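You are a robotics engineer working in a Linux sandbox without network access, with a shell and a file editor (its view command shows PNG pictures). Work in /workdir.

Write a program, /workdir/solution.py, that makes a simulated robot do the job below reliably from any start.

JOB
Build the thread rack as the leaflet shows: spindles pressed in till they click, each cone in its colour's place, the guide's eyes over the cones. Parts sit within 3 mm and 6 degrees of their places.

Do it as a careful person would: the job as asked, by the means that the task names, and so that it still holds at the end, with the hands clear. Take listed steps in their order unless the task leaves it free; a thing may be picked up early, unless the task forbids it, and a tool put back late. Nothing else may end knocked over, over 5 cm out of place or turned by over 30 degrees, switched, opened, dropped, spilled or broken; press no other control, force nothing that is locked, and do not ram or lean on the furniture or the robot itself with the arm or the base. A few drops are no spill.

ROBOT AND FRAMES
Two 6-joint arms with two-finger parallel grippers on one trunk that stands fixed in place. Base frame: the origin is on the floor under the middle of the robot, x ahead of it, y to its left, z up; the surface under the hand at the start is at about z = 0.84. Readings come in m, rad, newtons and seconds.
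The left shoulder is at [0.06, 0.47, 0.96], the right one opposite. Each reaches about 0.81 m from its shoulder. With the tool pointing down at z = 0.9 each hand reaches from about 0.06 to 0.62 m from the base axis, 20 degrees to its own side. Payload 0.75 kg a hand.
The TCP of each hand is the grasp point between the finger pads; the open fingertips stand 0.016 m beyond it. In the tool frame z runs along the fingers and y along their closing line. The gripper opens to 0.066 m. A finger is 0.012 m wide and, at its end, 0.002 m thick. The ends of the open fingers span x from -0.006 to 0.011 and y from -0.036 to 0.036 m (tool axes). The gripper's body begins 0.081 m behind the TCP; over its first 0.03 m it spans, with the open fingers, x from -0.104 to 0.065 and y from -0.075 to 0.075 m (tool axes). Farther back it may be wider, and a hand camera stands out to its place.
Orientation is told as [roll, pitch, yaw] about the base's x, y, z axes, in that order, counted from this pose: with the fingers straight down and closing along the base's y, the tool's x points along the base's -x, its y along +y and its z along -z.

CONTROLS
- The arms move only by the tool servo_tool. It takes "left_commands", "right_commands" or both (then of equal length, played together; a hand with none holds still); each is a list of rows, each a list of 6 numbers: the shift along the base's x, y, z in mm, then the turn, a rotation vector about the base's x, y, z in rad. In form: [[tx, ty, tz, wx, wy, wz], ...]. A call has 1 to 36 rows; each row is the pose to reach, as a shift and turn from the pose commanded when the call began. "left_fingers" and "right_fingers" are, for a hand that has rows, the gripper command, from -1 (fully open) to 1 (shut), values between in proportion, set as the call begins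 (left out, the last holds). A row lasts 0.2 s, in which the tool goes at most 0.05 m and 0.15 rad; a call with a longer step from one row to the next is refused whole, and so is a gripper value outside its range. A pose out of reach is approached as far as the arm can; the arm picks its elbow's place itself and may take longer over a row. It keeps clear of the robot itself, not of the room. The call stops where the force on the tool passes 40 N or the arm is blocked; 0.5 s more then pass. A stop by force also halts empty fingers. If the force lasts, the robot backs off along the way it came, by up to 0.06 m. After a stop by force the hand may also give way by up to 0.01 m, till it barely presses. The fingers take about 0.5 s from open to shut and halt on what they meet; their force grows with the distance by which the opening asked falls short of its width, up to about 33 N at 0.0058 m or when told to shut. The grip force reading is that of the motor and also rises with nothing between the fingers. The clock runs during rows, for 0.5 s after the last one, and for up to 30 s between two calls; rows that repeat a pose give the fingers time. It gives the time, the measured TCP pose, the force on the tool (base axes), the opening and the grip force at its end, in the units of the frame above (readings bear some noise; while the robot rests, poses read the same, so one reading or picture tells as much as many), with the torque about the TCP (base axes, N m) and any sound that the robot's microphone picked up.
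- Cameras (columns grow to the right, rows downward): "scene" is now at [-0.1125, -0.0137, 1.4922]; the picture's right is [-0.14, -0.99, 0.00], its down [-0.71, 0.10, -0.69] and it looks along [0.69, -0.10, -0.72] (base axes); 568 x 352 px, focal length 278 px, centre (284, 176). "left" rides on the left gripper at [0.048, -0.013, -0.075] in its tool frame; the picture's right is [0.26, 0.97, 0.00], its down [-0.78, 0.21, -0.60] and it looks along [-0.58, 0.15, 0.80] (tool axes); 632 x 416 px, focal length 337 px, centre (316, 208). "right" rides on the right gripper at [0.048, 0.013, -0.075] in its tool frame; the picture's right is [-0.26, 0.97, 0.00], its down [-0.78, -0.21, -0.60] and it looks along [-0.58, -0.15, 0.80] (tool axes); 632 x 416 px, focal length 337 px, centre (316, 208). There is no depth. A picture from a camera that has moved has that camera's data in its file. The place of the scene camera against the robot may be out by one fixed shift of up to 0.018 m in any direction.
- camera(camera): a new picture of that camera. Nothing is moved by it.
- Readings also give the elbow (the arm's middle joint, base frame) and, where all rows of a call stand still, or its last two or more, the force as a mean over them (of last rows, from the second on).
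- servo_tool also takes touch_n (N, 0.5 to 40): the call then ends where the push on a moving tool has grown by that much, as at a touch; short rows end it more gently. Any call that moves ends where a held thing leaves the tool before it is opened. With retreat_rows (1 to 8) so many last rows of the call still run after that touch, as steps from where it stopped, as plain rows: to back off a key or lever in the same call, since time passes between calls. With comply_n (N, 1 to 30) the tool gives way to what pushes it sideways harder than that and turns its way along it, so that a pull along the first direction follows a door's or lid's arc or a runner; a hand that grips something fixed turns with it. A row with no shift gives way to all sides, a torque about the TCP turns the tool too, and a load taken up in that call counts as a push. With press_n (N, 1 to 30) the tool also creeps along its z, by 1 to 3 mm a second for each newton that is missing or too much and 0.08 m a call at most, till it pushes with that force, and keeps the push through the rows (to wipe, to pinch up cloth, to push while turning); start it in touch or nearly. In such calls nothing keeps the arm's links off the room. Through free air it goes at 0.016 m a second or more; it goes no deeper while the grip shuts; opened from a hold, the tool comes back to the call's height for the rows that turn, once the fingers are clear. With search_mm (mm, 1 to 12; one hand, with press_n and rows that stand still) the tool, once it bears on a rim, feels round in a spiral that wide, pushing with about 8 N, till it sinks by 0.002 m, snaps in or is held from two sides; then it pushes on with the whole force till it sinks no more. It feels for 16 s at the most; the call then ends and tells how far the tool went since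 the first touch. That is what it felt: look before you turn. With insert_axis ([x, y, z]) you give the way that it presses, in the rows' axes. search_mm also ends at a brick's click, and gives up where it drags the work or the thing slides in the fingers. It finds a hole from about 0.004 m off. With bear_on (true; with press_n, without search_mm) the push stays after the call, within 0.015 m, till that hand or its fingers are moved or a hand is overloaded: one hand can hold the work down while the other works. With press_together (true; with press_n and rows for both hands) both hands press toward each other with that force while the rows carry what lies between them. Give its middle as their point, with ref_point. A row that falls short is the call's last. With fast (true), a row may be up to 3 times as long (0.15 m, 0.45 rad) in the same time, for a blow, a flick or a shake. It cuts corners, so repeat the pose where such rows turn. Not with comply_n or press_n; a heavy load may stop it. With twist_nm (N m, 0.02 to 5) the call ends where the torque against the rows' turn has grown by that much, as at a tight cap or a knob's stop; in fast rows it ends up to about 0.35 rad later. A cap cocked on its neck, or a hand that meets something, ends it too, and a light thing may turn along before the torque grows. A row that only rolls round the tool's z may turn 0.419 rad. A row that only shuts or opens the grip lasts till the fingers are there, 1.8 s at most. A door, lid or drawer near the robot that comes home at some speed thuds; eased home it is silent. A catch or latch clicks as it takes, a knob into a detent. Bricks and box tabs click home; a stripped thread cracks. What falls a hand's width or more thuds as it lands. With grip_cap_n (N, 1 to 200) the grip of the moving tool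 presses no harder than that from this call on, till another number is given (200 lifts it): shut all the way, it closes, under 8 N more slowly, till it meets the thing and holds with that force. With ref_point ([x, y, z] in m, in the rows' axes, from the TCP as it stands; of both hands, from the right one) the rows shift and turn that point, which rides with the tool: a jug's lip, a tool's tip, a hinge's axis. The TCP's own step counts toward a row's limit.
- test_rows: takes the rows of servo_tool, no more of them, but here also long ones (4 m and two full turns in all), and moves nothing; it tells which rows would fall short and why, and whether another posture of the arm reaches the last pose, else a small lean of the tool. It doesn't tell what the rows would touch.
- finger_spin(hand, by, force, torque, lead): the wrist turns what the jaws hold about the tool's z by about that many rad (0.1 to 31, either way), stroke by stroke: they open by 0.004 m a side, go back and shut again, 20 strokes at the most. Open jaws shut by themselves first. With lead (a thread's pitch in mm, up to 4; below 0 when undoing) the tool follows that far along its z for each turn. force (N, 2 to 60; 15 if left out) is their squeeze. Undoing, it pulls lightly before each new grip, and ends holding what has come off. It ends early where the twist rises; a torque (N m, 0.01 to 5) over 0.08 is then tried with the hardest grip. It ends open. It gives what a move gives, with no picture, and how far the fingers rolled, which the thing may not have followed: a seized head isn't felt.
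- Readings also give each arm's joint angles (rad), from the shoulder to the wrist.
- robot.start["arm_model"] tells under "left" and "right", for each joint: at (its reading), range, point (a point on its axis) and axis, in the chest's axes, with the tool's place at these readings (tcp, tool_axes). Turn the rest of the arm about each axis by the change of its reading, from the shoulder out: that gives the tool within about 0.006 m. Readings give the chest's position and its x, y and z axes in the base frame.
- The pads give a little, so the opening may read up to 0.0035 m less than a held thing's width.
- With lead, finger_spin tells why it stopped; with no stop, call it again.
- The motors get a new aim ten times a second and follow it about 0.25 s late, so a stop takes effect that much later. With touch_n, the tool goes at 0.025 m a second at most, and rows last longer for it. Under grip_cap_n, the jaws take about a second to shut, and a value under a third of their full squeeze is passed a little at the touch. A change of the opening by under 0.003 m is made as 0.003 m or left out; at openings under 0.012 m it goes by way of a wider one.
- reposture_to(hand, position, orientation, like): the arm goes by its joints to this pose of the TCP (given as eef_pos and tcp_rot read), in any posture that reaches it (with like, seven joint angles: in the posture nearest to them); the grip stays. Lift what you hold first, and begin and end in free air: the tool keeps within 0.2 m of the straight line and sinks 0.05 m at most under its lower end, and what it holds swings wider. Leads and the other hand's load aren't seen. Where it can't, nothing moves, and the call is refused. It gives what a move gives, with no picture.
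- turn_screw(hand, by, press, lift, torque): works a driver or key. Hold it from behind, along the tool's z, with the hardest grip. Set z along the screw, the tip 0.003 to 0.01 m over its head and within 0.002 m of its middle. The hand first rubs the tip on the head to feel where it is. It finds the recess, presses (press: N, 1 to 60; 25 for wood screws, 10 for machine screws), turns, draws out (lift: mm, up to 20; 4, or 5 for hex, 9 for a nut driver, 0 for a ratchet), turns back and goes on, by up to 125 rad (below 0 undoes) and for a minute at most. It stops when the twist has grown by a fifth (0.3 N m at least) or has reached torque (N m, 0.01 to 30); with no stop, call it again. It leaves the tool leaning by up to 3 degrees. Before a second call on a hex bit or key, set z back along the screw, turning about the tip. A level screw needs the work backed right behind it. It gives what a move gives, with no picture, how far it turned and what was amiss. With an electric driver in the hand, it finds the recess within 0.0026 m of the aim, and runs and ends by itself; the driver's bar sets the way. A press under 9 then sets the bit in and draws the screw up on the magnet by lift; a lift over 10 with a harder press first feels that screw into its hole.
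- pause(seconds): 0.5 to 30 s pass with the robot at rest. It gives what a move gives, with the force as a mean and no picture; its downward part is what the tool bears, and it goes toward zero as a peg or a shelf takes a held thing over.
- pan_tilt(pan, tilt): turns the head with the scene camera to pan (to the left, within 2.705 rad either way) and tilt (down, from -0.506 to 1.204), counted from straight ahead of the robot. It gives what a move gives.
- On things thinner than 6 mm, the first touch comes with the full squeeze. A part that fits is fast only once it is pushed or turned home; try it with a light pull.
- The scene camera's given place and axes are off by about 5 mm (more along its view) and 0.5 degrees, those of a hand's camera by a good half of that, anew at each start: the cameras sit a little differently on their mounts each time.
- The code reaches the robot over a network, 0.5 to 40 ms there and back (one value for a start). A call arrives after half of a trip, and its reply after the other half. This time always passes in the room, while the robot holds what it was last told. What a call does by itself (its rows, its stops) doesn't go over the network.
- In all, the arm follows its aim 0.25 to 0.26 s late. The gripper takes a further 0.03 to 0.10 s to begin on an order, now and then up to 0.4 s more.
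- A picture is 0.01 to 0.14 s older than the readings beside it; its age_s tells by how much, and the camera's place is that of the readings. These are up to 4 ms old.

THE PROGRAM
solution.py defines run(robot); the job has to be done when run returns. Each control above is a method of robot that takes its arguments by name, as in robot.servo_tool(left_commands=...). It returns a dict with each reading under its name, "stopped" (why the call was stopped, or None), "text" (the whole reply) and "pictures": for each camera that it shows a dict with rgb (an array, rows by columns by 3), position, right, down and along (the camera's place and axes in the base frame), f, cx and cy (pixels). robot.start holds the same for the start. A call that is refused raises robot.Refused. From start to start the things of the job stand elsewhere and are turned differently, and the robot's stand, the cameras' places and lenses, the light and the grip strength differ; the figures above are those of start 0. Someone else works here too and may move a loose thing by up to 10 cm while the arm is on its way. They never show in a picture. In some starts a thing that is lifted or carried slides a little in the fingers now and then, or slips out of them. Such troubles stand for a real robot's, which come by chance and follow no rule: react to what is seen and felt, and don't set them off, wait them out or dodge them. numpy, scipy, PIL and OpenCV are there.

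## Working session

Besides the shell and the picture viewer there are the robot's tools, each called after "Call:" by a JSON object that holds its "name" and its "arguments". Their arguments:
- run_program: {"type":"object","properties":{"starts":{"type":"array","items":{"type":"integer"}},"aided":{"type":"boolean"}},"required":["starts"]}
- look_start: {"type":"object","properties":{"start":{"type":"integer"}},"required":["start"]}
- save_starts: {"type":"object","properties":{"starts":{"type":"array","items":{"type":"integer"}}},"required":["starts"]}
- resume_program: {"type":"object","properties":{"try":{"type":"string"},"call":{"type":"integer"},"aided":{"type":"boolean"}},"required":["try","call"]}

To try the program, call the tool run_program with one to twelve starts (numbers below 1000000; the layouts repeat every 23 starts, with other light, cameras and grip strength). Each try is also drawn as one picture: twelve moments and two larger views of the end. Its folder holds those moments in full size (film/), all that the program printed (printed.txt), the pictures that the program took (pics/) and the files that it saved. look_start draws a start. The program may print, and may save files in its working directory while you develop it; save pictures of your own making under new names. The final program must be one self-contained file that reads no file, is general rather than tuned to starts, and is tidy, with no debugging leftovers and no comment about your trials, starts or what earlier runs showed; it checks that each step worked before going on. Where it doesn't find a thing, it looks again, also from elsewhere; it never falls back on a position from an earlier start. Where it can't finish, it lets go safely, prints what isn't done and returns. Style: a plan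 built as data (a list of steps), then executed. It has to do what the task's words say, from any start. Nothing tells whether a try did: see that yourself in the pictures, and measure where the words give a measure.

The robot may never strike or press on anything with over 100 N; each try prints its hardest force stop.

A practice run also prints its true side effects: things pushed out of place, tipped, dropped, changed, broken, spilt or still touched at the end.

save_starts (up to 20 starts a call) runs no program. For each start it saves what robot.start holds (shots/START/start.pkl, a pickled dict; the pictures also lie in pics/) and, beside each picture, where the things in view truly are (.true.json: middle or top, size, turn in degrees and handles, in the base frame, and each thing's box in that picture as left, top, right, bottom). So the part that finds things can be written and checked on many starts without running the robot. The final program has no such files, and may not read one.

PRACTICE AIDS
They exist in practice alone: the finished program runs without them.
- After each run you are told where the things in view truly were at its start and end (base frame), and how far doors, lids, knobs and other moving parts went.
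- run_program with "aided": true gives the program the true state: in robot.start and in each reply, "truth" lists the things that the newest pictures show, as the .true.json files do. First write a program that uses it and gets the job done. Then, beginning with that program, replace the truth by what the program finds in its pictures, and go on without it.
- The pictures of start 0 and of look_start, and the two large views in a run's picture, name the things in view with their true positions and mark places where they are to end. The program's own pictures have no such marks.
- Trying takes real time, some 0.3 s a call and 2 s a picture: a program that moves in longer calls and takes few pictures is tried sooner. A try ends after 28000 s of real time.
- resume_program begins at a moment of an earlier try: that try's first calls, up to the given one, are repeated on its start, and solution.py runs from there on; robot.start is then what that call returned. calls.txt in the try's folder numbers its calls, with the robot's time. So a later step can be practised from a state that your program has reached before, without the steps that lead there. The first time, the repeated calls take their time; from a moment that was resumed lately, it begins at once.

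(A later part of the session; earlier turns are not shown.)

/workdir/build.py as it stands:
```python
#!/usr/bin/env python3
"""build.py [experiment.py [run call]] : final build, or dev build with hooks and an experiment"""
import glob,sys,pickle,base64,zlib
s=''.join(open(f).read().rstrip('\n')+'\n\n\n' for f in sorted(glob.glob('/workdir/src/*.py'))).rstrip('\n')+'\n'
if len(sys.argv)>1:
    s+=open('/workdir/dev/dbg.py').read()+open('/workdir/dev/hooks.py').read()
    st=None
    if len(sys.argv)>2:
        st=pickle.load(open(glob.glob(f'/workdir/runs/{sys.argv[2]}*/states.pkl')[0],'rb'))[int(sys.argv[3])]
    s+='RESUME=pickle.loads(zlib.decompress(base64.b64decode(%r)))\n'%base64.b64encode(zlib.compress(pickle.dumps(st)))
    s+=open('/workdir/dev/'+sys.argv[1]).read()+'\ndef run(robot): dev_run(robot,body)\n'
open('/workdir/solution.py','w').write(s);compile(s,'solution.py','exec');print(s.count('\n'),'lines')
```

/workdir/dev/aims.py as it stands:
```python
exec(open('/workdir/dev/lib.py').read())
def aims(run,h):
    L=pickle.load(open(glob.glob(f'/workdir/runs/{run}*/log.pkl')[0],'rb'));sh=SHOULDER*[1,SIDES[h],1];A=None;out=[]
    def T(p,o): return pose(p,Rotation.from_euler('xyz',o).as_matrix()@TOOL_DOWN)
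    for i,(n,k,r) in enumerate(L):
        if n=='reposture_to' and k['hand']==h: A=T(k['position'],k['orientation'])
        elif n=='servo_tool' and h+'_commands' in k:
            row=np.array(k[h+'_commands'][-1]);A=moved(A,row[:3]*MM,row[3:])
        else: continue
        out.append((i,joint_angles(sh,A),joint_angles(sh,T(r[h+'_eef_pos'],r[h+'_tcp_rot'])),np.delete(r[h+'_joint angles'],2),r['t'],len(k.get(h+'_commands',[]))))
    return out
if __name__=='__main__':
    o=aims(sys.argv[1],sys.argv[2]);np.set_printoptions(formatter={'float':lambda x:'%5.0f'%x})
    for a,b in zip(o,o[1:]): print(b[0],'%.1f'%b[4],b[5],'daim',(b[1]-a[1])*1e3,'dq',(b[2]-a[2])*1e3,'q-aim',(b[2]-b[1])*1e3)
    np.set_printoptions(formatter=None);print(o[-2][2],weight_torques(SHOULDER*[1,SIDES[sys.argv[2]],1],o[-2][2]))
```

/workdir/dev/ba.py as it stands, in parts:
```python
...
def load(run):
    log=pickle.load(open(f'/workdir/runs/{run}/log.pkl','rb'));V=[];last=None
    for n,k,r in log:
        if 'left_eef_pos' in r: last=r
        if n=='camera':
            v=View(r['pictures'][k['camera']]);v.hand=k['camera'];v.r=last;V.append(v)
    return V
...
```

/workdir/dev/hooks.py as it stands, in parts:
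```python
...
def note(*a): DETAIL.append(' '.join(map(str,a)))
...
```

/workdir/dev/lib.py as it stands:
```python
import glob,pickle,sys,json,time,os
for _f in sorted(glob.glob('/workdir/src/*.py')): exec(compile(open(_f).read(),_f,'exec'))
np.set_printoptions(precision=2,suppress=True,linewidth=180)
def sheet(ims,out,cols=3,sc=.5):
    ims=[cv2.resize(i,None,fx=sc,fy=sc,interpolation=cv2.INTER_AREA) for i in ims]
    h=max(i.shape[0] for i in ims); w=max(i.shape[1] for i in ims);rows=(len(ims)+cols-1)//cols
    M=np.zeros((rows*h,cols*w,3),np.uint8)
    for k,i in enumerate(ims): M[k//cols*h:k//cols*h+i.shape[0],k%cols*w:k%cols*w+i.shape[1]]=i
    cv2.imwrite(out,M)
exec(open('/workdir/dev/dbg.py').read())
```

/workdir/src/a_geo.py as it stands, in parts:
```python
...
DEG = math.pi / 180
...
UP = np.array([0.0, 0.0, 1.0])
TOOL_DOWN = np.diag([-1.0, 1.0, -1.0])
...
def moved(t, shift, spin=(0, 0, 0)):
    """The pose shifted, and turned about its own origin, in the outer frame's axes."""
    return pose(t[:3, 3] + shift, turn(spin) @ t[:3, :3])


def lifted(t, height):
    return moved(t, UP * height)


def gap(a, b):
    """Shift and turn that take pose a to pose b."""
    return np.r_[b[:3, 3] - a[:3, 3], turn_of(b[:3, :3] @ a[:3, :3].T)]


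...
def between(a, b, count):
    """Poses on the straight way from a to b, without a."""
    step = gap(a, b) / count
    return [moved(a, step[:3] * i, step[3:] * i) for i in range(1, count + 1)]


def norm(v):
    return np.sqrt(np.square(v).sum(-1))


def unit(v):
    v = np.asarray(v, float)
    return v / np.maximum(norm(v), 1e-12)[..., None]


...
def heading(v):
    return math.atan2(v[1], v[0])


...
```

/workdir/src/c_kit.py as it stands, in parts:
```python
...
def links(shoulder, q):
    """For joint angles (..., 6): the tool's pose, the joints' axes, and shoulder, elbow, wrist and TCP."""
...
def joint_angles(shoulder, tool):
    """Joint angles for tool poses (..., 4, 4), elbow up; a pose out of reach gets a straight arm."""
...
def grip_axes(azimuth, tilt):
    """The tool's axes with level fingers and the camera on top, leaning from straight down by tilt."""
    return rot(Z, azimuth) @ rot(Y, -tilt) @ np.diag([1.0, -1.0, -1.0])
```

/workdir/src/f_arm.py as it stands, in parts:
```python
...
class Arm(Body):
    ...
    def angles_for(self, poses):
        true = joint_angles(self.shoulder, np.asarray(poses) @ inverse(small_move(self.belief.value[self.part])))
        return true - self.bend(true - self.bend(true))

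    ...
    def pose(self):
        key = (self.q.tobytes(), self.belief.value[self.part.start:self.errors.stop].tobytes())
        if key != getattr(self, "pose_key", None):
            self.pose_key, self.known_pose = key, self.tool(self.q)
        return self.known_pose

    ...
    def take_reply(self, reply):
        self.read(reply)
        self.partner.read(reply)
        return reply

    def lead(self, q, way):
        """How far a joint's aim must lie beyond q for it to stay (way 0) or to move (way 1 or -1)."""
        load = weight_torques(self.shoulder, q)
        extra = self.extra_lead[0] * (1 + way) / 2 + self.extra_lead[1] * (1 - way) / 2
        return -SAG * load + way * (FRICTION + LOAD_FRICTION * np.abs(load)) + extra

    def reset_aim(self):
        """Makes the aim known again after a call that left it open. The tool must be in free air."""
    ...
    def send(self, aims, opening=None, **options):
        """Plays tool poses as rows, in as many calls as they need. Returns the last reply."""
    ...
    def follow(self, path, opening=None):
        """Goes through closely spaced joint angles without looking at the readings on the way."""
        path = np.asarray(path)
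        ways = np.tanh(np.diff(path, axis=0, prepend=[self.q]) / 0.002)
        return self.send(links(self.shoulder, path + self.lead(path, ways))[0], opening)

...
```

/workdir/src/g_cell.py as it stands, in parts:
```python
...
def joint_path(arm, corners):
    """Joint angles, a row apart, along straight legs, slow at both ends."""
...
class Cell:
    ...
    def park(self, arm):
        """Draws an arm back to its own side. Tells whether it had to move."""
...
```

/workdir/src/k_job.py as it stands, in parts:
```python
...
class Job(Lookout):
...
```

Call:
{"name": "run_program", "arguments": {"starts": [0], "aided": true}}

```text
start 0: the program ran to its end; ended at 70 s after 85 calls; force stops 0; side effects: none; picture: runs/013_start0/film.png
truly, at the start (base frame, m): cone pad middle [0.33, 0.235, 0.855], turned 109.0 degrees; cone holder middle [0.515, -0.251, 0.869], turned -86.0 degrees; cone pad middle [0.39, 0.335, 0.844], turned -67.0 degrees; cone holder middle [0.397, -0.29, 0.869], turned -49.0 degrees; cone pad middle [0.606, 0.165, 0.855], turned 38.0 degrees; cone holder middle [0.622, -0.303, 0.865], turned 106.0 degrees; cone of thread middle [0.555, -0.37, 0.904], turned -90.0 degrees; cone of thread middle [0.321, -0.546, 0.863], turned -173.0 degrees; cone of thread middle [0.46, -0.37, 0.904], turned -90.0 degrees; square mast middle [0.51, 0.235, 0.951], turned -90.0 degrees; thread guide middle [0.374, -0.09, 0.862], turned -90.0 degrees; spindle middle [0.365, 0.09, 0.896], turned -90.0 degrees; spindle middle [0.46, 0.09, 0.896], turned -90.0 degrees; spindle middle [0.555, 0.09, 0.896], turned -90.0 degrees; thread kit board middle [0.46, -0.09, 0.86], turned -90.0 degrees; thread rack base middle [0.525,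 -0.09, 0.873], turned -90.0 degrees
truly, at the end (base frame, m): cone pad middle [0.33, 0.235, 0.855], turned 109.0 degrees; cone holder middle [0.515, -0.251, 0.869], turned -86.0 degrees; cone pad middle [0.39, 0.335, 0.844], turned -67.0 degrees; cone holder middle [0.397, -0.29, 0.869], turned -49.0 degrees; cone pad middle [0.606, 0.165, 0.855], turned 38.0 degrees; cone holder middle [0.622, -0.303, 0.865], turned 106.0 degrees; cone of thread middle [0.555, -0.37, 0.904], turned -90.0 degrees; cone of thread middle [0.321, -0.546, 0.863], turned -173.0 degrees; cone of thread middle [0.46, -0.37, 0.904], turned -90.0 degrees; square mast middle [0.51, 0.235, 0.951], turned -90.0 degrees; thread guide middle [0.374, -0.09, 0.862], turned -90.0 degrees; spindle middle [0.365, 0.09, 0.896], turned -90.0 degrees; spindle middle [0.46, 0.09, 0.896], turned -90.0 degrees; spindle middle [0.555, 0.09, 0.896], turned -90.0 degrees; thread rack base middle [0.525, -0.09, 0.873], turned -90.0 degrees; thread kit board middle [0.46, -0.09, 0.86], turned -90.0 degrees
calls 86 pics 0 t 70.0 real 48
```

```bash
cd /workdir/dev; python3 aims.py 013 right | sed 's/  */ /g' | awk '{print}' | cut -c1-110
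```

```text
2 3.3 10 daim [ -0 168 -591 0 434 0] dq [ 2 158 -594 0 436 -2] q-aim [ 2 9 6 0 4 -2]
3 7.3 17 daim [ -280 -213 704 365 -1098 1092] dq [ -277 -194 698 356 -1096 1089] q-aim [ 5 28 -1 -9 6 -4]
4 9.4 8 daim [ -116 -77 294 151 -460 457] dq [ -117 -79 300 158 -461 455] q-aim [ 4 26 6 -2 5 -6]
5 10.1 1 daim [ 0 0 -0 -0 0 -0] dq [ -0 -0 0 0 0 -0] q-aim [ 4 26 6 -1 5 -6]
6 10.8 1 daim [ 0 0 0 0 0 0] dq [ -0 -0 0 0 0 -0] q-aim [ 4 26 6 -1 6 -7]
7 11.6 1 daim [ 0 0 0 0 0 0] dq [ 0 -0 0 -0 -0 0] q-aim [ 4 25 6 -1 5 -6]
8 12.3 1 daim [ 0 0 0 0 0 0] dq [ -0 -0 0 0 0 -0] q-aim [ 4 25 7 -1 6 -7]
9 13.0 1 daim [ 0 0 0 0 0 0] dq [ 0 -0 0 -1 -1 2] q-aim [ 4 25 7 -2 5 -5]
10 13.7 1 daim [ 0 0 0 0 0 0] dq [ -0 -0 1 0 -0 -0] q-aim [ 4 24 8 -2 5 -5]
11 15.2 5 daim [ 0 0 0 0 0 0] dq [ 0 -1 2 2 -3 -1] q-aim [ 4 23 10 -0 2 -7]
12 16.7 5 daim [ 0 0 0 0 0 0] dq [ -0 -0 1 0 -0 -0] q-aim [ 4 23 10 -0 2 -7]
13 18.2 5 daim [ 0 0 0 0 0 0] dq [ -0 -0 -0 0 0 -0] q-aim [ 4 22 10 -0 2 -7]
14 18.9 1 daim [ 0 -0 3 0 -0 -0] dq [ -0 0 0 -0 -1 0] q-aim [ 3 23 8 -1 1 -7]
15 19.6 1 daim [ -0 0 3 0 0 0] dq [ 0 -0 1 -7 1 8] q-aim [ 3 23 6 -7 2 1]
16 20.4 1 daim [ -0 0 3 -0 0 0] dq [ -1 0 3 3 -3 -4] q-aim [ 3 23 6 -4 -0 -3]
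17 21.1 1 daim [ -0 0 3 0 -0 -0] dq [ 0 -0 7 3 -2 1] q-aim [ 3 22 10 -1 -2 -2]
18 21.8 1 daim [ 0 -0 3 0 -0 0] dq [ -0 -0 3 2 7 -1] q-aim [ 3 22 9 1 4 -3]
19 22.5 1 daim [ -0 0 3 -0 0 0] dq [ 0 -0 2 2 -2 -0] q-aim [ 3 22 9 3 3 -3]
20 23.2 1 daim [ 0 0 3 -0 -0 0] dq [ 0 -0 1 2 -2 -2] q-aim [ 3 21 6 5 1 -5]
21 23.9 1 daim [ -0 0 3 0 -0 -0] dq [ -0 1 -0 0 -0 -1] q-aim [ 3 22 3 5 1 -6]
22 24.6 1 daim [ 0 0 3 -0 -0 0] dq [ -0 -1 1 -15 1 11] q-aim [ 3 21 1 -9 2 5]
23 25.3 1 daim [ -0 0 -3 0 0 -0] dq [ -1 0 0 1 4 -2] q-aim [ 2 21 4 -8 6 2]
24 26.0 1 daim [ 0 0 -3 -0 0 0] dq [ 0 0 -0 -1 -0 2] q-aim [ 2 21 7 -9 6 5]
25 26.8 1 daim [ -0 0 -3 -0 0 0] dq [ -0 0 -1 -0 1 0] q-aim [ 2 22 9 -10 6 5]
26 27.5 1 daim [ 0 -0 -3 0 -0 -0] dq [ 0 -0 -0 -0 0 0] q-aim [ 2 21 12 -10 7 5]
27 28.2 1 daim [ -0 0 -3 0 0 0] dq [ -0 -0 -1 3 1 -5] q-aim [ 2 21 14 -7 8 0]
28 28.9 1 daim [ 0 0 -3 -0 0 0] dq [ 1 -1 -3 -2 -2 3] q-aim [ 3 21 14 -9 6 3]
29 29.6 1 daim [ -0 -0 -3 0 -0 0] dq [ -1 -0 -1 0 -3 -2] q-aim [ 3 21 16 -9 3 1]
30 30.3 1 daim [ 0 0 -3 0 -0 0] dq [ -0 0 -0 -1 1 -1] q-aim [ 2 21 19 -10 4 1]
31 31.0 1 daim [ -0 0 -3 -0 0 0] dq [ -0 0 -3 14 -0 -9] q-aim [ 2 21 19 4 4 -8]
32 31.7 1 daim [ 3 0 0 0 0 0] dq [ 1 -1 0 -1 -3 0] q-aim [ -1 20 20 2 0 -8]
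33 32.5 1 daim [ 3 -0 0 -0 -0 0] dq [ -1 0 -1 -3 2 2] q-aim [ -5 20 19 -1 2 -6]
34 33.2 1 daim [ 3 0 -0 0 0 0] dq [ 4 -1 -0 -4 -0 6] q-aim [ -4 19 18 -5 2 -0]
35 33.9 1 daim [ 3 -0 0 0 -0 -0] dq [ 6 1 -1 -6 -2 10] q-aim [ -1 20 17 -11 -0 10]
36 34.6 1 daim [ 3 0 -0 -0 0 0] dq [ 0 -1 1 8 5 -4] q-aim [ -4 20 18 -3 5 5]
37 35.3 1 daim [ 3 0 0 0 0 0] dq [ 2 -0 -4 -6 1 5] q-aim [ -5 20 14 -9 6 11]
38 36.0 1 daim [ 3 0 -0 0 0 0] dq [ 6 -1 1 1 -3 -2] q-aim [ -3 19 15 -8 3 9]
39 36.7 1 daim [ 3 -0 0 -0 0 0] dq [ 4 1 -2 -1 1 -1] q-aim [ -2 20 13 -9 4 8]
40 37.4 1 daim [ 3 0 0 0 0 0] dq [ 1 0 -2 3 3 -0] q-aim [ -4 20 11 -6 7 8]
41 38.1 1 daim [ -3 0 0 -0 -0 0] dq [ 0 -1 1 8 -1 -10] q-aim [ -1 19 12 1 6 -2]
42 38.9 1 daim [ -3 0 -0 0 0 -0] dq [ -0 -0 1 -11 -1 8] q-aim [ 2 19 13 -9 5 6]
43 39.6 1 daim [ -3 -0 0 -0 -0 0] dq [ -0 -0 -0 0 0 -0] q-aim [ 4 19 13 -9 6 6]
44 40.3 1 daim [ -3 0 0 0 0 -0] dq [ -0 0 -1 -1 1 1] q-aim [ 7 19 12 -10 7 6]
45 41.0 1 daim [ -3 -0 0 0 -0 0] dq [ -7 0 1 9 -0 -7] q-aim [ 3 19 13 -1 6 -1]
46 41.7 1 daim [ -3 0 -0 -0 0 0] dq [ -2 0 -1 -2 3 1] q-aim [ 4 19 12 -2 9 0]
47 42.4 1 daim [ -3 -0 0 0 -0 -0] dq [ -5 -1 1 10 -0 -7] q-aim [ 3 18 12 7 9 -7]
48 43.2 1 daim [ -3 0 -0 0 0 0] dq [ -1 1 -2 -12 -0 4] q-aim [ 5 19 11 -5 9 -3]
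49 44.1 1 daim [ -3 -0 0 -0 -0 0] dq [ -4 -0 0 4 -3 1] q-aim [ 4 19 11 -1 6 -2]
50 44.8 1 daim [ -0 5 -0 -0 0 0] dq [ -1 -0 0 -3 1 -0] q-aim [ 3 13 11 -5 7 -2]
51 45.6 1 daim [ 0 5 0 0 -0 0] dq [ 1 -1 0 -9 -4 11] q-aim [ 4 8 11 -13 3 8]
52 46.3 1 daim [ -0 5 0 0 -0 -0] dq [ -1 0 0 7 1 -4] q-aim [ 3 3 11 -7 3 4]
53 47.0 1 daim [ -0 5 -0 -0 0 0] dq [ -1 8 -1 2 4 -2] q-aim [ 3 6 11 -4 8 3]
54 47.7 1 daim [ -0 5 0 0 -0 -0] dq [ 0 4 -1 8 -3 -9] q-aim [ 3 5 10 4 5 -7]
55 48.4 1 daim [ 0 5 0 -0 -0 0] dq [ -1 6 -0 -2 1 1] q-aim [ 2 6 10 1 5 -6]
56 49.1 1 daim [ -0 5 -0 0 0 0] dq [ 0 5 1 -4 -4 2] q-aim [ 2 5 10 -2 1 -3]
57 49.8 1 daim [ 0 5 0 0 -0 -0] dq [ -1 4 1 7 -4 -4] q-aim [ 2 5 11 5 -3 -7]
58 50.7 1 daim [ 0 5 -0 -0 0 0] dq [ 1 6 -1 1 1 -2] q-aim [ 2 6 10 6 -2 -9]
59 51.5 1 daim [ -0 -5 0 0 -0 -0] dq [ -1 1 -1 -11 8 11] q-aim [ 1 12 9 -4 6 2]
60 52.2 1 daim [ -0 -5 -0 -0 0 0] dq [ 1 -1 1 -6 -0 3] q-aim [ 3 16 10 -10 6 5]
61 52.9 1 daim [ 0 -5 0 0 -0 0] dq [ -1 0 -0 5 -3 -3] q-aim [ 2 21 10 -5 3 1]
62 53.6 1 daim [ -0 -5 0 -0 0 -0] dq [ -1 0 0 10 5 -7] q-aim [ 1 26 10 5 8 -5]
63 54.3 1 daim [ 0 -5 -0 -0 0 0] dq [ 1 -4 0 -11 -1 9] q-aim [ 2 28 10 -6 7 4]
64 55.0 1 daim [ -0 -5 0 0 -0 -0] dq [ -0 -4 -1 12 1 -8] q-aim [ 1 29 9 5 7 -5]
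65 55.7 1 daim [ 0 -5 0 -0 0 0] dq [ -0 -6 -0 -13 2 10] q-aim [ 1 28 9 -8 9 5]
66 56.4 1 daim [ 0 -5 0 -0 0 0] dq [ -1 -7 1 15 -1 -14] q-aim [ 0 26 10 8 8 -9]
67 57.1 1 daim [ 0 -5 0 0 -0 -0] dq [ 1 -7 -1 -15 -2 9] q-aim [ 1 24 9 -7 6 0]
68 57.9 1 daim [ 0 0 -0 -0 3 0] dq [ -0 -0 0 1 0 -3] q-aim [ 0 24 9 -6 4 -2]
69 58.6 1 daim [ -0 -0 0 0 3 -0] dq [ -0 -2 1 1 -2 -1] q-aim [ 0 22 11 -5 -1 -3]
70 59.4 1 daim [ 0 0 -0 0 3 0] dq [ -1 -1 1 13 4 -4] q-aim [ -1 21 12 8 -1 -7]
71 60.1 1 daim [ -0 -0 0 0 3 0] dq [ 1 -0 -0 -7 -0 5] q-aim [ 0 21 12 1 -4 -2]
72 60.8 1 daim [ 0 0 0 -0 3 -0] dq [ 0 0 1 -5 8 4] q-aim [ 1 21 13 -3 1 2]
73 61.5 1 daim [ 0 0 -0 -0 3 0] dq [ 0 -0 0 -0 -0 0] q-aim [ 1 21 13 -3 -2 2]
74 62.2 1 daim [ 0 0 0 -0 3 0] dq [ -1 -0 0 2 -0 -2] q-aim [ 0 21 13 -2 -6 1]
75 62.9 1 daim [ -0 0 0 0 3 -0] dq [ -1 -0 -1 -5 13 4] q-aim [ -1 20 12 -7 4 5]
76 63.6 1 daim [ 0 -0 -0 -0 3 0] dq [ 0 -0 0 -0 0 0] q-aim [ -1 20 12 -7 1 5]
77 64.4 1 daim [ -0 0 0 0 -3 -0] dq [ -0 -0 1 1 -1 -1] q-aim [ -1 20 12 -5 3 4]
78 65.1 1 daim [ 0 -0 -0 -0 -3 0] dq [ 0 0 -1 -1 0 1] q-aim [ -0 20 12 -6 7 5]
79 65.8 1 daim [ 0 0 0 -0 -3 0] dq [ 1 -0 -0 2 -8 -3] q-aim [ 1 20 12 -5 1 2]
80 66.5 1 daim [ -0 0 0 0 -3 -0] dq [ 0 -0 -0 -0 0 0] q-aim [ 1 20 11 -5 5 3]
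81 67.2 1 daim [ 0 -0 0 -0 -3 0] dq [ 0 -0 0 -0 -0 1] q-aim [ 1 19 11 -5 8 3]
82 67.9 1 daim [ 0 0 -0 -0 -3 0] dq [ -1 -0 0 2 -11 -3] q-aim [ 0 19 12 -4 -1 0]
83 68.6 1 daim [ 0 -0 0 -0 -3 0] dq [ -0 -0 0 -0 -0 -1] q-aim [ 0 19 12 -4 2 -1]
84 69.3 1 daim [ -0 0 -0 0 -3 0] dq [ 0 -0 -0 -0 0 0] q-aim [ 0 19 12 -4 5 -0]
85 70.0 1 daim [ 0 -0 -0 -0 -3 0] dq [ 0 0 -1 -4 2 3] q-aim [ 1 19 11 -8 10 3]
[0.49 0.04 1.69 0.51 0.6 2.42] [ 0. 4.76 3.39 -0.14 0.33 0. ]
```

```bash
cd /workdir; cat > dev/x2.py <<'EOF'
def body(robot):
    j=Job(robot);a=j.arms[1];a.reset_aim()
    a.follow(joint_path(a,[a.q,a.angles_for(lifted(a.pose,.1))]))
    for q5 in (.6,1.3):
        q=np.array([.49,-.15,1.68,.51,q5,2.42]);a.follow(joint_path(a,[a.q,q]))
        for i in range(3): a.send([lifted(a.aim,-.006)])
        for mode in range(5):
            E=[]
            for i in range(12):
                T=lifted(a.aim,-.0015)
                if mode==0: a.send([T])
                if mode==1: a.send(between(a.aim,T,5))
                if mode==2: a.send([T]*4)
                if mode==3: a.send([T],touch_n=30)
                if mode==4:
                    ang=Rotation.from_matrix(T[:3,:3]@TOOL_DOWN).as_euler('xyz')
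                    a.take_reply(robot.reposture_to(hand='right',position=T[:3,3].tolist(),orientation=ang.tolist(),like=np.insert(a.q,2,0).tolist()));a.aim=T
                E.append(np.r_[a.q-joint_angles(a.shoulder,T),gap(T,links(a.shoulder,a.q)[0])[:3]]*1000)
            E=np.array(E);print(q5,mode,'mean',E.mean(0),'std',E.std(0),'t',robot.last['t'])
EOF
./build.py x2.py
```

```text
1456 lines
```

Call:
{"name": "run_program", "arguments": {"starts": [0], "aided": true}}

```text
start 0: the program ran to its end; ended at 136 s after 131 calls; force stops 0; side effects: none; picture: runs/014_start0/film.png
truly, at the start (base frame, m): cone pad middle [0.33, 0.235, 0.855], turned 109.0 degrees; cone holder middle [0.515, -0.251, 0.869], turned -86.0 degrees; cone pad middle [0.39, 0.335, 0.844], turned -67.0 degrees; cone holder middle [0.397, -0.29, 0.869], turned -49.0 degrees; cone pad middle [0.606, 0.165, 0.855], turned 38.0 degrees; cone holder middle [0.622, -0.303, 0.865], turned 106.0 degrees; cone of thread middle [0.555, -0.37, 0.904], turned -90.0 degrees; cone of thread middle [0.321, -0.546, 0.863], turned -173.0 degrees; cone of thread middle [0.46, -0.37, 0.904], turned -90.0 degrees; square mast middle [0.51, 0.235, 0.951], turned -90.0 degrees; thread guide middle [0.374, -0.09, 0.862], turned -90.0 degrees; spindle middle [0.365, 0.09, 0.896], turned -90.0 degrees; spindle middle [0.46, 0.09, 0.896], turned -90.0 degrees; spindle middle [0.555, 0.09, 0.896], turned -90.0 degrees; thread kit board middle [0.46, -0.09, 0.86], turned -90.0 degrees; thread rack base middle [0.525, -0.09, 0.873], turned -90.0 degrees
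truly, at the end (base frame, m): cone pad middle [0.33, 0.235, 0.855], turned 109.0 degrees; cone holder middle [0.515, -0.251, 0.869], turned -86.0 degrees; cone pad middle [0.39, 0.335, 0.844], turned -67.0 degrees; cone holder middle [0.397, -0.29, 0.869], turned -49.0 degrees; cone pad middle [0.606, 0.165, 0.855], turned 38.0 degrees; cone holder middle [0.622, -0.303, 0.865], turned 106.0 degrees; cone of thread middle [0.321, -0.546, 0.863], turned -173.0 degrees; cone of thread middle [0.46, -0.37, 0.904], turned -90.0 degrees; square mast middle [0.51, 0.235, 0.951], turned -90.0 degrees; thread guide middle [0.374, -0.09, 0.862], turned -90.0 degrees; spindle middle [0.365, 0.09, 0.896], turned -90.0 degrees; spindle middle [0.46, 0.09, 0.896], turned -90.0 degrees; spindle middle [0.555, 0.09, 0.896], turned -90.0 degrees; thread kit board middle [0.46, -0.09, 0.86], turned -90.0 degrees; thread rack base middle [0.525, -0.09, 0.873], turned -90.0 degrees; leaflet middle [0.779, -0.107, 0.973], turned -90.0 degrees
0.6 0 mean [  2.7  18.6   3.2  -9.3   6.2   7.8   1.9   2.3 -11.8] std [0.7 1.  2.2 3.2 2.1 3.4 0.3 0.3 0.6] t 20.2
0.6 1 mean [  1.8  13.4   3.  -12.    7.4  10.6   0.8   1.3  -9.5] std [0.7 2.1 2.3 3.6 1.5 3.9 0.5 0.4 0.9] t 38.3
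0.6 2 mean [  1.3   6.5   2.9 -14.7   6.   14.1  -0.3   0.4  -6. ] std [0.7 1.7 2.4 4.1 1.3 4.4 0.3 0.2 1.4] t 54.1
0.6 3 mean [  0.9   4.3  -0.  -17.4   7.8  16.6  -0.6   0.4  -3.8] std [0.6 0.9 2.3 5.1 2.1 6.  0.3 0.3 0.8] t 62.6
0.6 4 mean [  0.7   4.9   1.1 -15.8   4.9  14.8  -0.5   0.4  -4.1] std [0.7 0.7 1.3 3.9 1.6 4.  0.2 0.2 0.4] t 71.3
1.3 0 mean [-1.4 17.3  2.1 -8.4  4.8  8.8  1.8 -1.  -8.3] std [0.5 1.3 3.2 0.9 1.9 1.8 0.7 0.3 0.7] t 85.5
1.3 1 mean [-1.2 12.7  2.  -7.9  4.5  7.8  1.  -1.2 -6.4] std [0.5 1.5 2.3 0.8 1.8 1.6 0.3 0.1 1.1] t 103.6
1.3 2 mean [-0.7  7.3  0.8 -8.1  4.8  8.1  0.3 -1.3 -4. ] std [0.6 1.3 1.3 1.1 1.8 2.6 0.3 0.2 0.6] t 119.4
1.3 3 mean [-0.8  5.6  0.5 -8.9  4.6  9.9  0.1 -1.5 -3.3] std [0.4 1.7 1.8 0.6 2.  1.4 0.5 0.3 0.3] t 127.9
1.3 4 mean [-0.5  4.5  0.4 -9.   4.2 10.2 -0.1 -1.4 -2.8] std [0.3 0.7 0.9 0.7 1.3 1.5 0.3 0.1 0.4] t 136.4
calls 132 pics 0 t 136.4 real 82
```

```bash
cd /workdir; cat > dev/x2.py <<'EOF'
def relaxed(a,T,tol):
    w=gap(T,a.pose)[3:];return moved(T,0,w*min(1,tol/max(norm(w),1e-9)))
TH=np.array([1.2,1.5,2.5,4,3,5])*1e-3
def stepA(a,T,plan,S,gain=.4):
    q=a.angles_for(relaxed(a,T,.008));want=q-a.q;way=np.where(abs(want)>TH,np.sign(want),0)
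    a.send([links(a.shoulder,q+a.lead(q,way))[0]])
    a.extra_lead=np.clip(a.extra_lead+np.array([way>0,way<0])*np.clip((q-a.q)*gain,-.004,.004),-.012,.012)
def stepB(a,T,plan,S):
    q=a.angles_for(T);way=np.tanh(plan/.001)
    want=a.angles_for(relaxed(a,T,.02))[0]-a.q[0];way[0]=np.sign(want)*(abs(want)>.0012)
    aim=q+a.lead(q,way);aim[0]+=a.q[0]+want-q[0]
    a.send([moved(links(a.shoulder,aim)[0],S['c'])])
    m=T[:3,3]-a.pose[:3,3];r=unit((T[:3,3]-a.shoulder)*[1,1,0]);S['c']=S['c']+.5*(r*(m@r)+UP*m[2])
def stepC(a,T,plan,S):
    q=a.angles_for(T);way=np.tanh(plan/.001);way[0]=0
    a.send([moved(links(a.shoulder,q+a.lead(q,way))[0],S['c'])])
    m=T[:3,3]-a.pose[:3,3];S['c']=S['c']+.7*m
def body(robot):
    j=Job(robot);rng=np.random.default_rng(1);R={}
    for a in j.arms:
        a.reset_aim();a.follow(joint_path(a,[a.q,a.angles_for(lifted(a.pose,.15))]))
        for p,az,tilt in (([.5,.12,1.1],.3,45),([.5,.08,1.12],-.35,70)):
            p=np.array(p)*[1,a.side,1];T0=pose(p,grip_axes(heading(p-a.shoulder)+az,tilt*DEG))
            for name,f in (('A',stepA),('B',stepB),('C',stepC))*2:
                a.extra_lead[:]=0;S={'c':np.zeros(3)}
                T=moved(T0,np.r_[rng.normal(0,.005,2),0]);a.follow(joint_path(a,[a.q,a.angles_for(lifted(T,.03)),a.angles_for(T)]));E=[]
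                for i in range(8):
                    P=T;T=lifted(T,-.0025);plan=a.angles_for(T)-a.angles_for(P)
                    if i==3: T=moved(T,np.r_[rng.normal(0,.001,2),0])
                    f(a,T,plan,S);g=gap(T,a.pose);E.append([norm(g[:2]),g[2],norm(g[3:])])
                E=np.array(E)*1000;R.setdefault(name,[]).append(E);note(a.name,tilt,name,E[:,0],E[:,1],E[:,2].round())
        j.park(a)
    for k,v in R.items(): v=np.array(v);print(k,'lat',np.sqrt((v[...,0]**2).mean(0)),'z',np.sqrt((v[...,1]**2).mean(0)),'rot',v[...,2].mean().round())
EOF
./build.py x2.py
```

```text
1470 lines
```

Call:
{"name": "run_program", "arguments": {"starts": [0], "aided": true}}

```text
start 0: the program ran to its end; ended at 257 s after 232 calls; force stops 0; side effects: none; picture: runs/015_start0/film.png
truly, at the start (base frame, m): cone pad middle [0.33, 0.235, 0.855], turned 109.0 degrees; cone holder middle [0.515, -0.251, 0.869], turned -86.0 degrees; cone pad middle [0.39, 0.335, 0.844], turned -67.0 degrees; cone holder middle [0.397, -0.29, 0.869], turned -49.0 degrees; cone pad middle [0.606, 0.165, 0.855], turned 38.0 degrees; cone holder middle [0.622, -0.303, 0.865], turned 106.0 degrees; cone of thread middle [0.555, -0.37, 0.904], turned -90.0 degrees; cone of thread middle [0.321, -0.546, 0.863], turned -173.0 degrees; cone of thread middle [0.46, -0.37, 0.904], turned -90.0 degrees; square mast middle [0.51, 0.235, 0.951], turned -90.0 degrees; thread guide middle [0.374, -0.09, 0.862], turned -90.0 degrees; spindle middle [0.365, 0.09, 0.896], turned -90.0 degrees; spindle middle [0.46, 0.09, 0.896], turned -90.0 degrees; spindle middle [0.555, 0.09, 0.896], turned -90.0 degrees; thread kit board middle [0.46, -0.09, 0.86], turned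 -90.0 degrees; thread rack base middle [0.525, -0.09, 0.873], turned -90.0 degrees
truly, at the end (base frame, m): cone pad middle [0.33, 0.235, 0.855], turned 109.0 degrees; cone holder middle [0.515, -0.251, 0.869], turned -86.0 degrees; cone pad middle [0.39, 0.335, 0.844], turned -67.0 degrees; cone holder middle [0.397, -0.29, 0.869], turned -49.0 degrees; cone pad middle [0.606, 0.165, 0.855], turned 38.0 degrees; cone holder middle [0.622, -0.303, 0.865], turned 106.0 degrees; cone of thread middle [0.555, -0.37, 0.904], turned -90.0 degrees; cone of thread middle [0.321, -0.546, 0.863], turned -173.0 degrees; cone of thread middle [0.46, -0.37, 0.904], turned -90.0 degrees; square mast middle [0.51, 0.235, 0.951], turned -90.0 degrees; thread guide middle [0.374, -0.09, 0.862], turned -90.0 degrees; spindle middle [0.365, 0.09, 0.896], turned -90.0 degrees; spindle middle [0.46, 0.09, 0.896], turned -90.0 degrees; spindle middle [0.555, 0.09, 0.896], turned -90.0 degrees
A lat [14.6 13.4 12.  11.3 11.  10.8 10.4 10.4] z [25.2 24.  23.4 21.8 20.7 20.  20.  19.8] rot 25.0
B lat [15.8 12.1  8.   7.   6.6  6.5  6.3  6.4] z [27.1 25.  12.7  6.4  3.9  2.   2.   2.5] rot 17.0
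C lat [16.6  8.6  2.9  0.9  0.8  0.9  0.9  1.3] z [26.4 20.2  7.7  3.   2.4  2.8  3.8  3.9] rot 16.0
calls 233 pics 0 t 256.6 real 163
```

```bash
cd /workdir; cut -c1-170 runs/015_start0/detail.txt | head -40; cd dev; python3 aims.py 015 left | sed 's/  */ /g' | head -16| cut -c1-130
```

```text
left 45 A [6.8 4.9 4.8 4.2 3.5 3.1 3.1 3.4] [-20.5 -15.5 -13.4 -13.5 -10.   -8.4  -9.1 -10.2] [10. 18. 19. 24. 29. 30. 34. 30.]
left 45 B [8.6 8.6 8.6 8.4 8.4 8.3 8.2 9.1] [-21.2 -21.1  -9.6  -5.   -2.3   0.5   0.8   2. ] [ 7. 16. 13. 13. 13. 12. 11. 11.]
left 45 C [9.6 2.2 2.4 0.6 0.8 1.5 0.7 1.5] [-19.6 -11.8  -3.7  -0.3   2.8   3.1  -1.5  -2.1] [ 8.  9. 11.  7.  5.  8.  6.  4.]
left 45 A [7.5 7.8 5.7 3.8 2.7 3.3 3.1 2.7] [-14.1 -10.9 -13.   -9.4  -7.5 -10.6  -8.8  -7.9] [18. 19. 20. 26. 30. 27. 23. 32.]
left 45 B [9.4 9.1 8.9 9.5 9.5 9.3 8.8 8.8] [-20.9 -17.4  -6.7  -3.4  -0.8   2.6   2.5   1.3] [ 7. 10.  7.  6.  6.  5.  6.  8.]
left 45 C [12.   2.1  2.7  0.2  1.3  1.   0.9  1.3] [-19.7 -11.8  -4.2   0.6   4.7   1.3  -1.6  -0.4] [7. 9. 6. 4. 7. 6. 2. 4.]
left 70 A [7.1 7.2 5.1 2.3 1.7 1.6 1.7 2. ] [-16.2  -9.8  -4.    0.2   0.4   2.4   1.1   3.3] [ 3. 18. 36. 45. 47. 50. 46. 53.]
left 70 B [8.3 7.  7.  7.9 8.1 8.1 6.9 7. ] [-22.9 -24.9 -15.8  -6.   -3.1  -0.2   4.1   4.6] [ 5. 26. 33. 28. 29. 28. 20. 16.]
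left 70 C [9.7 5.6 1.7 1.5 1.2 0.8 0.9 1.3] [-22.  -24.8 -10.1  -3.2   1.    5.2   3.8   3.4] [ 2. 31. 36. 36. 34. 27. 24. 20.]
left 70 A [8.8 6.2 4.7 2.8 1.4 0.6 0.7 3. ] [-14.2  -8.6  -3.1  -0.4  -5.5  -2.6   2.5   1.4] [11. 20. 36. 37. 35. 39. 46. 52.]
left 70 B [7.  4.9 5.6 7.5 7.4 7.7 7.4 7. ] [-22.1 -22.7 -16.1  -9.2  -6.6  -3.   -0.2   3.7] [ 3. 19. 25. 32. 34. 33. 33. 28.]
left 70 C [8.9 7.1 3.  0.1 0.6 0.5 0.9 1.4] [-23.2 -22.3 -11.6  -4.2   0.2   3.6   8.5   8.7] [ 6. 31. 39. 40. 37. 37. 23. 11.]
right 45 A [18.9 16.9 16.6 15.5 15.  15.  14.  13.3] [-30.1 -32.1 -30.3 -27.2 -28.8 -27.3 -28.4 -29.6] [ 6. 13. 25. 22. 25. 23. 22. 28.]
right 45 B [20.4 14.8  9.8  6.9  5.4  5.1  5.1  5.5] [-27.8 -24.3 -10.8  -7.4  -4.2  -3.1  -1.4  -1.8] [14.  8.  8.  8. 10. 11. 12. 14.]
right 45 C [21.3  9.7  2.9  1.3  0.7  0.4  1.1  1.6] [-31.  -15.7  -6.4  -1.7  -1.2  -0.9   0.3   0.2] [ 4.  7.  8.  8.  9. 10. 12.  9.]
right 45 A [19.  17.7 15.8 16.2 15.6 15.4 15.  14.9] [-30.1 -30.4 -30.  -26.2 -25.5 -23.7 -25.2 -26. ] [10. 12. 19. 23. 23. 18. 21. 27.]
right 45 B [19.  16.2  8.3  5.1  4.   3.9  5.   5.4] [-28.9 -24.8 -12.   -6.   -4.4  -2.1  -0.9   2. ] [ 7.  7.  8.  8. 11. 14. 13. 10.]
right 45 C [19.7 10.2  2.8  0.5  0.6  0.3  0.8  1.4] [-24.7 -20.8  -7.6  -6.   -3.5  -0.8   2.9   3.7] [12.  8.  9. 14. 18. 16. 13.  5.]
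right 70 A [20.  18.6 16.2 14.8 15.  14.4 13.8 14.5] [-32.4 -33.  -33.3 -31.2 -28.2 -28.7 -26.8 -24.1] [ 7. 15. 23. 28. 22. 19. 22. 14.]
right 70 B [21.9 15.5  7.9  3.9  2.5  2.4  2.4  2.6] [-34.  -30.6 -14.2  -6.6  -2.8  -0.7  -1.6   1.2] [ 4. 22. 24. 24. 25. 26. 28. 24.]
right 70 C [21.5 12.2  3.9  1.1  0.4  0.9  0.5  1.3] [-33.  -24.4  -6.6  -1.6  -1.4   0.7   2.6   1.4] [ 6. 21. 20. 21. 28. 26. 21. 21.]
right 70 A [19.1 17.5 16.4 15.7 15.7 15.5 15.1 14.9] [-33.4 -32.2 -32.9 -33.8 -31.  -29.6 -29.8 -28.5] [12. 24. 28. 26. 23. 25. 21. 15.]
right 70 B [21.3 15.   7.2  4.6  3.8  3.7  3.2  2.9] [-34.6 -31.2 -13.5  -5.7  -4.1  -1.6  -2.   -0.5] [ 7. 25. 26. 24. 27. 27. 27. 26.]
right 70 C [22.  12.1  3.5  0.6  0.7  0.8  1.   1. ] [-33.7 -24.8  -8.3  -0.6  -0.3   2.7   3.1   4.1] [ 5. 21. 27. 22. 27. 24. 22. 14.]
2 3.3 13 daim [ -0 263 -905 0 653 1] dq [ 3 206 -738 -3 535 -1] q-aim [ 3 -41 179 -3 -118 -2]
3 8.2 22 daim [ -647 -60 393 151 -676 892] dq [ -630 -13 309 143 -638 891] q-aim [ 20 6 95 -12 -81 -3]
4 13.1 22 daim [ -644 -1 214 150 -552 889] dq [ -639 3 203 149 -544 888] q-aim [ 24 9 85 -12 -72 -5]
5 15.2 8 daim [ -149 -14 159 62 -228 160] dq [ -154 -1 150 71 -226 170] q-aim [ 19 22 75 -3 -69 6]
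6 15.9 1 daim [ -4 19 -4 -4 -8 7] dq [ -0 10 1 -0 -9 -5] q-aim [ 22 13 80 1 -70 -6]
7 16.7 1 daim [ -3 -29 3 -7 -3 4] dq [ -1 -5 -0 -11 -1 4] q-aim [ 25 37 77 -3 -68 -7]
8 17.6 1 daim [ -4 13 4 11 -4 -11] dq [ -2 -2 6 10 -6 -1] q-aim [ 26 22 79 -4 -71 3]
9 18.3 1 daim [ -7 17 -0 7 -3 -11] dq [ -6 8 0 13 -12 -17] q-aim [ 27 13 80 2 -80 -3]
10 19.0 1 daim [ -1 -27 9 1 -9 -1] dq [ -1 -2 0 -6 -3 -0] q-aim [ 27 38 71 -4 -74 -3]
11 19.7 1 daim [ 0 -1 8 3 -8 -4] dq [ 0 -1 5 0 -4 2] q-aim [ 26 37 68 -7 -70 3]
12 20.4 1 daim [ 0 13 8 5 -7 -7] dq [ 1 -1 14 3 -16 -3] q-aim [ 28 23 75 -9 -79 7]
13 21.1 1 daim [ -0 14 8 5 -8 -7] dq [ -0 5 2 0 -2 -1] q-aim [ 27 14 69 -14 -74 13]
14 23.3 8 daim [ 18 -8 -52 -22 54 33] dq [ 12 11 -50 -15 52 26] q-aim [ 22 33 71 -6 -75 6]
15 24.0 1 daim [ -3 6 8 3 -8 -4] dq [ -0 -1 5 3 -2 -13] q-aim [ 24 27 68 -6 -69 -3]
16 24.7 1 daim [ -1 -1 -25 -8 25 12] dq [ 0 0 -1 -6 17 6] q-aim [ 25 28 92 -4 -76 -9]
17 25.4 1 daim [ 0 5 -32 -8 27 13] dq [ 0 -0 -28 -9 23 13] q-aim [ 25 23 96 -5 -80 -9]
```

```bash
cd /workdir; python3 -c "
import pickle
L=pickle.load(open('runs/015_start0/log.pkl','rb'));print([l for l in L[2][2]['text'].split('\n') if not l.startswith(('left','right','chest','head','truth'))],L[2][2]['stopped']);print([l for l in L[3][2]['text'].split('\n') if not l.startswith(('left','right','chest','head','truth'))])"; sed -i 's/a.reset_aim();a.follow(joint_path(a,\[a.q,a.angles_for(lifted(a.pose,.15))\]))/a.reset_aim();a.follow(joint_path(a,[a.q,a.q+[0,-.35,0,0,0,0]]))/' dev/x2.py; ./build.py x2.py
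```

```text
['t: 3.3'] None
['t: 8.2']
1470 lines
```

Call:
{"name": "run_program", "arguments": {"starts": [0], "aided": true}}

```text
start 0: the program ran to its end; ended at 254 s after 232 calls; force stops 0; side effects: none; picture: runs/016_start0/film.png
truly, at the start (base frame, m): cone pad middle [0.33, 0.235, 0.855], turned 109.0 degrees; cone holder middle [0.515, -0.251, 0.869], turned -86.0 degrees; cone pad middle [0.39, 0.335, 0.844], turned -67.0 degrees; cone holder middle [0.397, -0.29, 0.869], turned -49.0 degrees; cone pad middle [0.606, 0.165, 0.855], turned 38.0 degrees; cone holder middle [0.622, -0.303, 0.865], turned 106.0 degrees; cone of thread middle [0.555, -0.37, 0.904], turned -90.0 degrees; cone of thread middle [0.321, -0.546, 0.863], turned -173.0 degrees; cone of thread middle [0.46, -0.37, 0.904], turned -90.0 degrees; square mast middle [0.51, 0.235, 0.951], turned -90.0 degrees; thread guide middle [0.374, -0.09, 0.862], turned -90.0 degrees; spindle middle [0.365, 0.09, 0.896], turned -90.0 degrees; spindle middle [0.46, 0.09, 0.896], turned -90.0 degrees; spindle middle [0.555, 0.09, 0.896], turned -90.0 degrees; thread kit board middle [0.46, -0.09, 0.86], turned -90.0 degrees; thread rack base middle [0.525, -0.09, 0.873], turned -90.0 degrees
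truly, at the end (base frame, m): cone pad middle [0.33, 0.235, 0.855], turned 109.0 degrees; cone holder middle [0.515, -0.251, 0.869], turned -86.0 degrees; cone pad middle [0.39, 0.335, 0.844], turned -67.0 degrees; cone holder middle [0.397, -0.29, 0.869], turned -49.0 degrees; cone pad middle [0.606, 0.165, 0.855], turned 38.0 degrees; cone holder middle [0.622, -0.303, 0.865], turned 106.0 degrees; cone of thread middle [0.555, -0.37, 0.904], turned -90.0 degrees; cone of thread middle [0.321, -0.546, 0.863], turned -173.0 degrees; cone of thread middle [0.46, -0.37, 0.904], turned -90.0 degrees; square mast middle [0.51, 0.235, 0.951], turned -90.0 degrees; thread guide middle [0.374, -0.09, 0.862], turned -90.0 degrees; spindle middle [0.365, 0.09, 0.896], turned -90.0 degrees; spindle middle [0.46, 0.09, 0.896], turned -90.0 degrees; spindle middle [0.555, 0.09, 0.896], turned -90.0 degrees
A lat [1.1 0.8 0.7 1.3 0.7 1.3 1.1 1.2] z [1.4 1.2 1.  1.4 1.6 1.6 1.2 1.1] rot 7.0
B lat [1.3 0.9 0.4 0.9 0.9 0.8 1.3 1.7] z [1.6 1.9 1.1 1.6 1.1 1.  1.1 0.9] rot 6.0
C lat [1.2 1.  0.9 1.7 1.6 0.6 0.7 0.9] z [1.1 0.9 1.1 2.4 1.3 1.6 0.9 1.4] rot 7.0
calls 233 pics 0 t 253.9 real 159
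```

```bash
cd /workdir; cut -c1-170 runs/016_start0/detail.txt | head -40
```

```text
left 45 A [1.9 1.2 0.7 1.7 1.1 0.7 0.5 1. ] [ 1.3  0.7 -1.8 -0.3  2.  -0.8  0.3 -1.7] [10.  8.  4.  6. 11. 15. 13.  4.]
left 45 B [1.2 0.2 0.6 0.4 0.5 0.5 0.4 0.8] [-1.6 -2.8 -0.7 -1.8 -1.6  1.1 -0.2  1.9] [5. 5. 3. 3. 5. 4. 5. 4.]
left 45 C [2.1 0.1 1.7 3.  0.3 0.3 0.4 1.4] [ 1.5 -0.6  0.8 -1.6 -0.9 -1.3 -0.9  1.2] [10. 11.  8.  7.  6.  6.  7.  4.]
left 45 A [1.1 0.6 0.4 0.6 0.8 0.8 1.  0.5] [ 3.6 -1.3 -1.  -1.5  3.3 -0.1 -0.3 -1. ] [ 8.  9.  6.  6. 12.  9.  9.  6.]
left 45 B [0.6 0.4 0.3 0.3 0.3 0.3 0.3 0.3] [-1.8 -1.   0.5  0.8  1.6  1.  -0.6  1. ] [5. 6. 6. 6. 7. 7. 3. 7.]
left 45 C [0.4 0.6 0.4 1.5 0.4 0.2 0.4 0.2] [ 0.4  0.9  1.9  1.5 -1.4 -1.8  1.1 -1.1] [7. 6. 4. 6. 7. 4. 8. 7.]
left 70 A [0.7 0.2 0.9 2.1 0.3 1.1 0.9 1.1] [-0.1  0.5 -0.8 -0.3 -1.4  1.6 -0.5 -0.8] [ 8. 10.  8. 18. 14.  6.  8. 10.]
left 70 B [0.2 0.2 0.5 0.7 1.9 0.5 0.9 1.3] [-0.6  0.5  0.1 -3.9 -1.1  2.  -0.3  0.3] [ 7.  3.  2. 11. 10.  4.  2.  8.]
left 70 C [0.8 0.5 0.3 0.8 0.7 0.7 0.5 0.6] [-0.1 -0.4 -0.4  0.5  0.2 -1.1 -0.3  0.2] [3. 4. 4. 3. 6. 3. 3. 4.]
left 70 A [0.6 0.8 0.6 1.4 0.4 1.8 1.5 1.3] [-0.  -0.1  0.8 -2.2  0.5  2.8 -1.2 -1.8] [ 6.  6.  4.  6. 11.  4.  7.  4.]
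left 70 B [0.3 1.  0.  1.4 0.9 1.3 1.1 0.8] [ 0.5 -0.5 -0.8  0.1 -0.8  0.1  0.3 -0.3] [7. 6. 7. 6. 7. 6. 7. 8.]
left 70 C [0.7 1.1 0.2 1.  0.7 0.5 1.1 1.5] [ 0.4  0.2 -1.6 -1.8  1.   1.4 -0.7  0.1] [2. 2. 4. 6. 3. 2. 4. 2.]
right 45 A [0.1 0.5 0.2 0.8 0.2 1.  1.7 2.1] [-0.   2.1 -0.3 -2.  -1.3  1.6  1.9  0.4] [6. 3. 2. 5. 5. 4. 4. 5.]
right 45 B [1.7 1.8 0.2 1.1 0.1 0.8 2.2 1.1] [ 2.8  1.1  1.7  1.1  1.3 -1.  -1.2  1.2] [ 7.  4.  8.  9. 12. 12.  7.  9.]
right 45 C [1.6 1.6 0.2 0.8 0.8 0.5 0.3 0.9] [-0.6 -1.9 -0.  -0.5 -0.1 -1.9  0.1 -1.3] [ 7.  6.  2.  4.  3.  4.  6. 10.]
right 45 A [0.4 0.7 0.9 1.1 0.4 0.9 0.7 0.9] [ 0.7  1.1 -0.   0.9 -1.   1.3 -1.9  0.1] [ 9.  8.  3.  8. 15.  9.  9.  9.]
right 45 B [0.5 0.7 0.6 1.  0.  1.1 1.9 1.1] [ 2.1  4.  -1.9  0.5  0.9  0.1  2.7  0.1] [ 7.  9.  6.  9. 11.  8. 11. 12.]
right 45 C [0.9 0.8 0.7 0.9 1.2 1.1 1.5 0.4] [ 2.5  0.9  1.1  3.   0.3 -0.6 -0.6 -0.8] [ 7.  8. 10. 15. 15. 11. 12. 10.]
right 70 A [0.7 0.9 0.7 1.2 0.8 0.4 0.5 1.2] [-0.5 -1.  -1.5  1.9 -0.3  0.6  1.2 -1.3] [ 7. 10.  6.  5.  3.  3. 10.  9.]
right 70 B [1.5 0.7 0.4 0.8 0.7 0.8 1.6 4.2] [-1.2 -1.5 -0.6  0.8 -0.7  0.4  0.3 -0.4] [7. 5. 4. 2. 5. 6. 4. 8.]
right 70 C [1.2 1.5 1.7 1.4 1.1 0.3 0.7 0.8] [ 0.8 -0.2 -1.3 -4.1 -2.2 -2.8 -1.4  0.8] [10.  8.  9. 11. 12. 14. 14. 10.]
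right 70 A [1.6 0.8 0.5 0.4 0.7 2.4 1.  0.2] [ 0.1  1.5 -0.6 -0.8  0.2 -2.1 -0.7 -0.4] [5. 8. 8. 9. 9. 9. 6. 5.]
right 70 B [2.6 0.7 0.4 0.8 0.8 0.6 0.5 0.7] [ 0.5 -0.8 -0.8  0.3  0.7 -0.6  0.3 -0.6] [4. 6. 3. 1. 2. 6. 5. 6.]
right 70 C [1.4 1.1 0.6 2.8 3.8 0.6 0.2 0.2] [-0.7 -0.6  0.7 -3.2 -2.1  0.4  1.3  3. ] [ 4.  4.  4.  7. 11.  7. 10.  9.]
```

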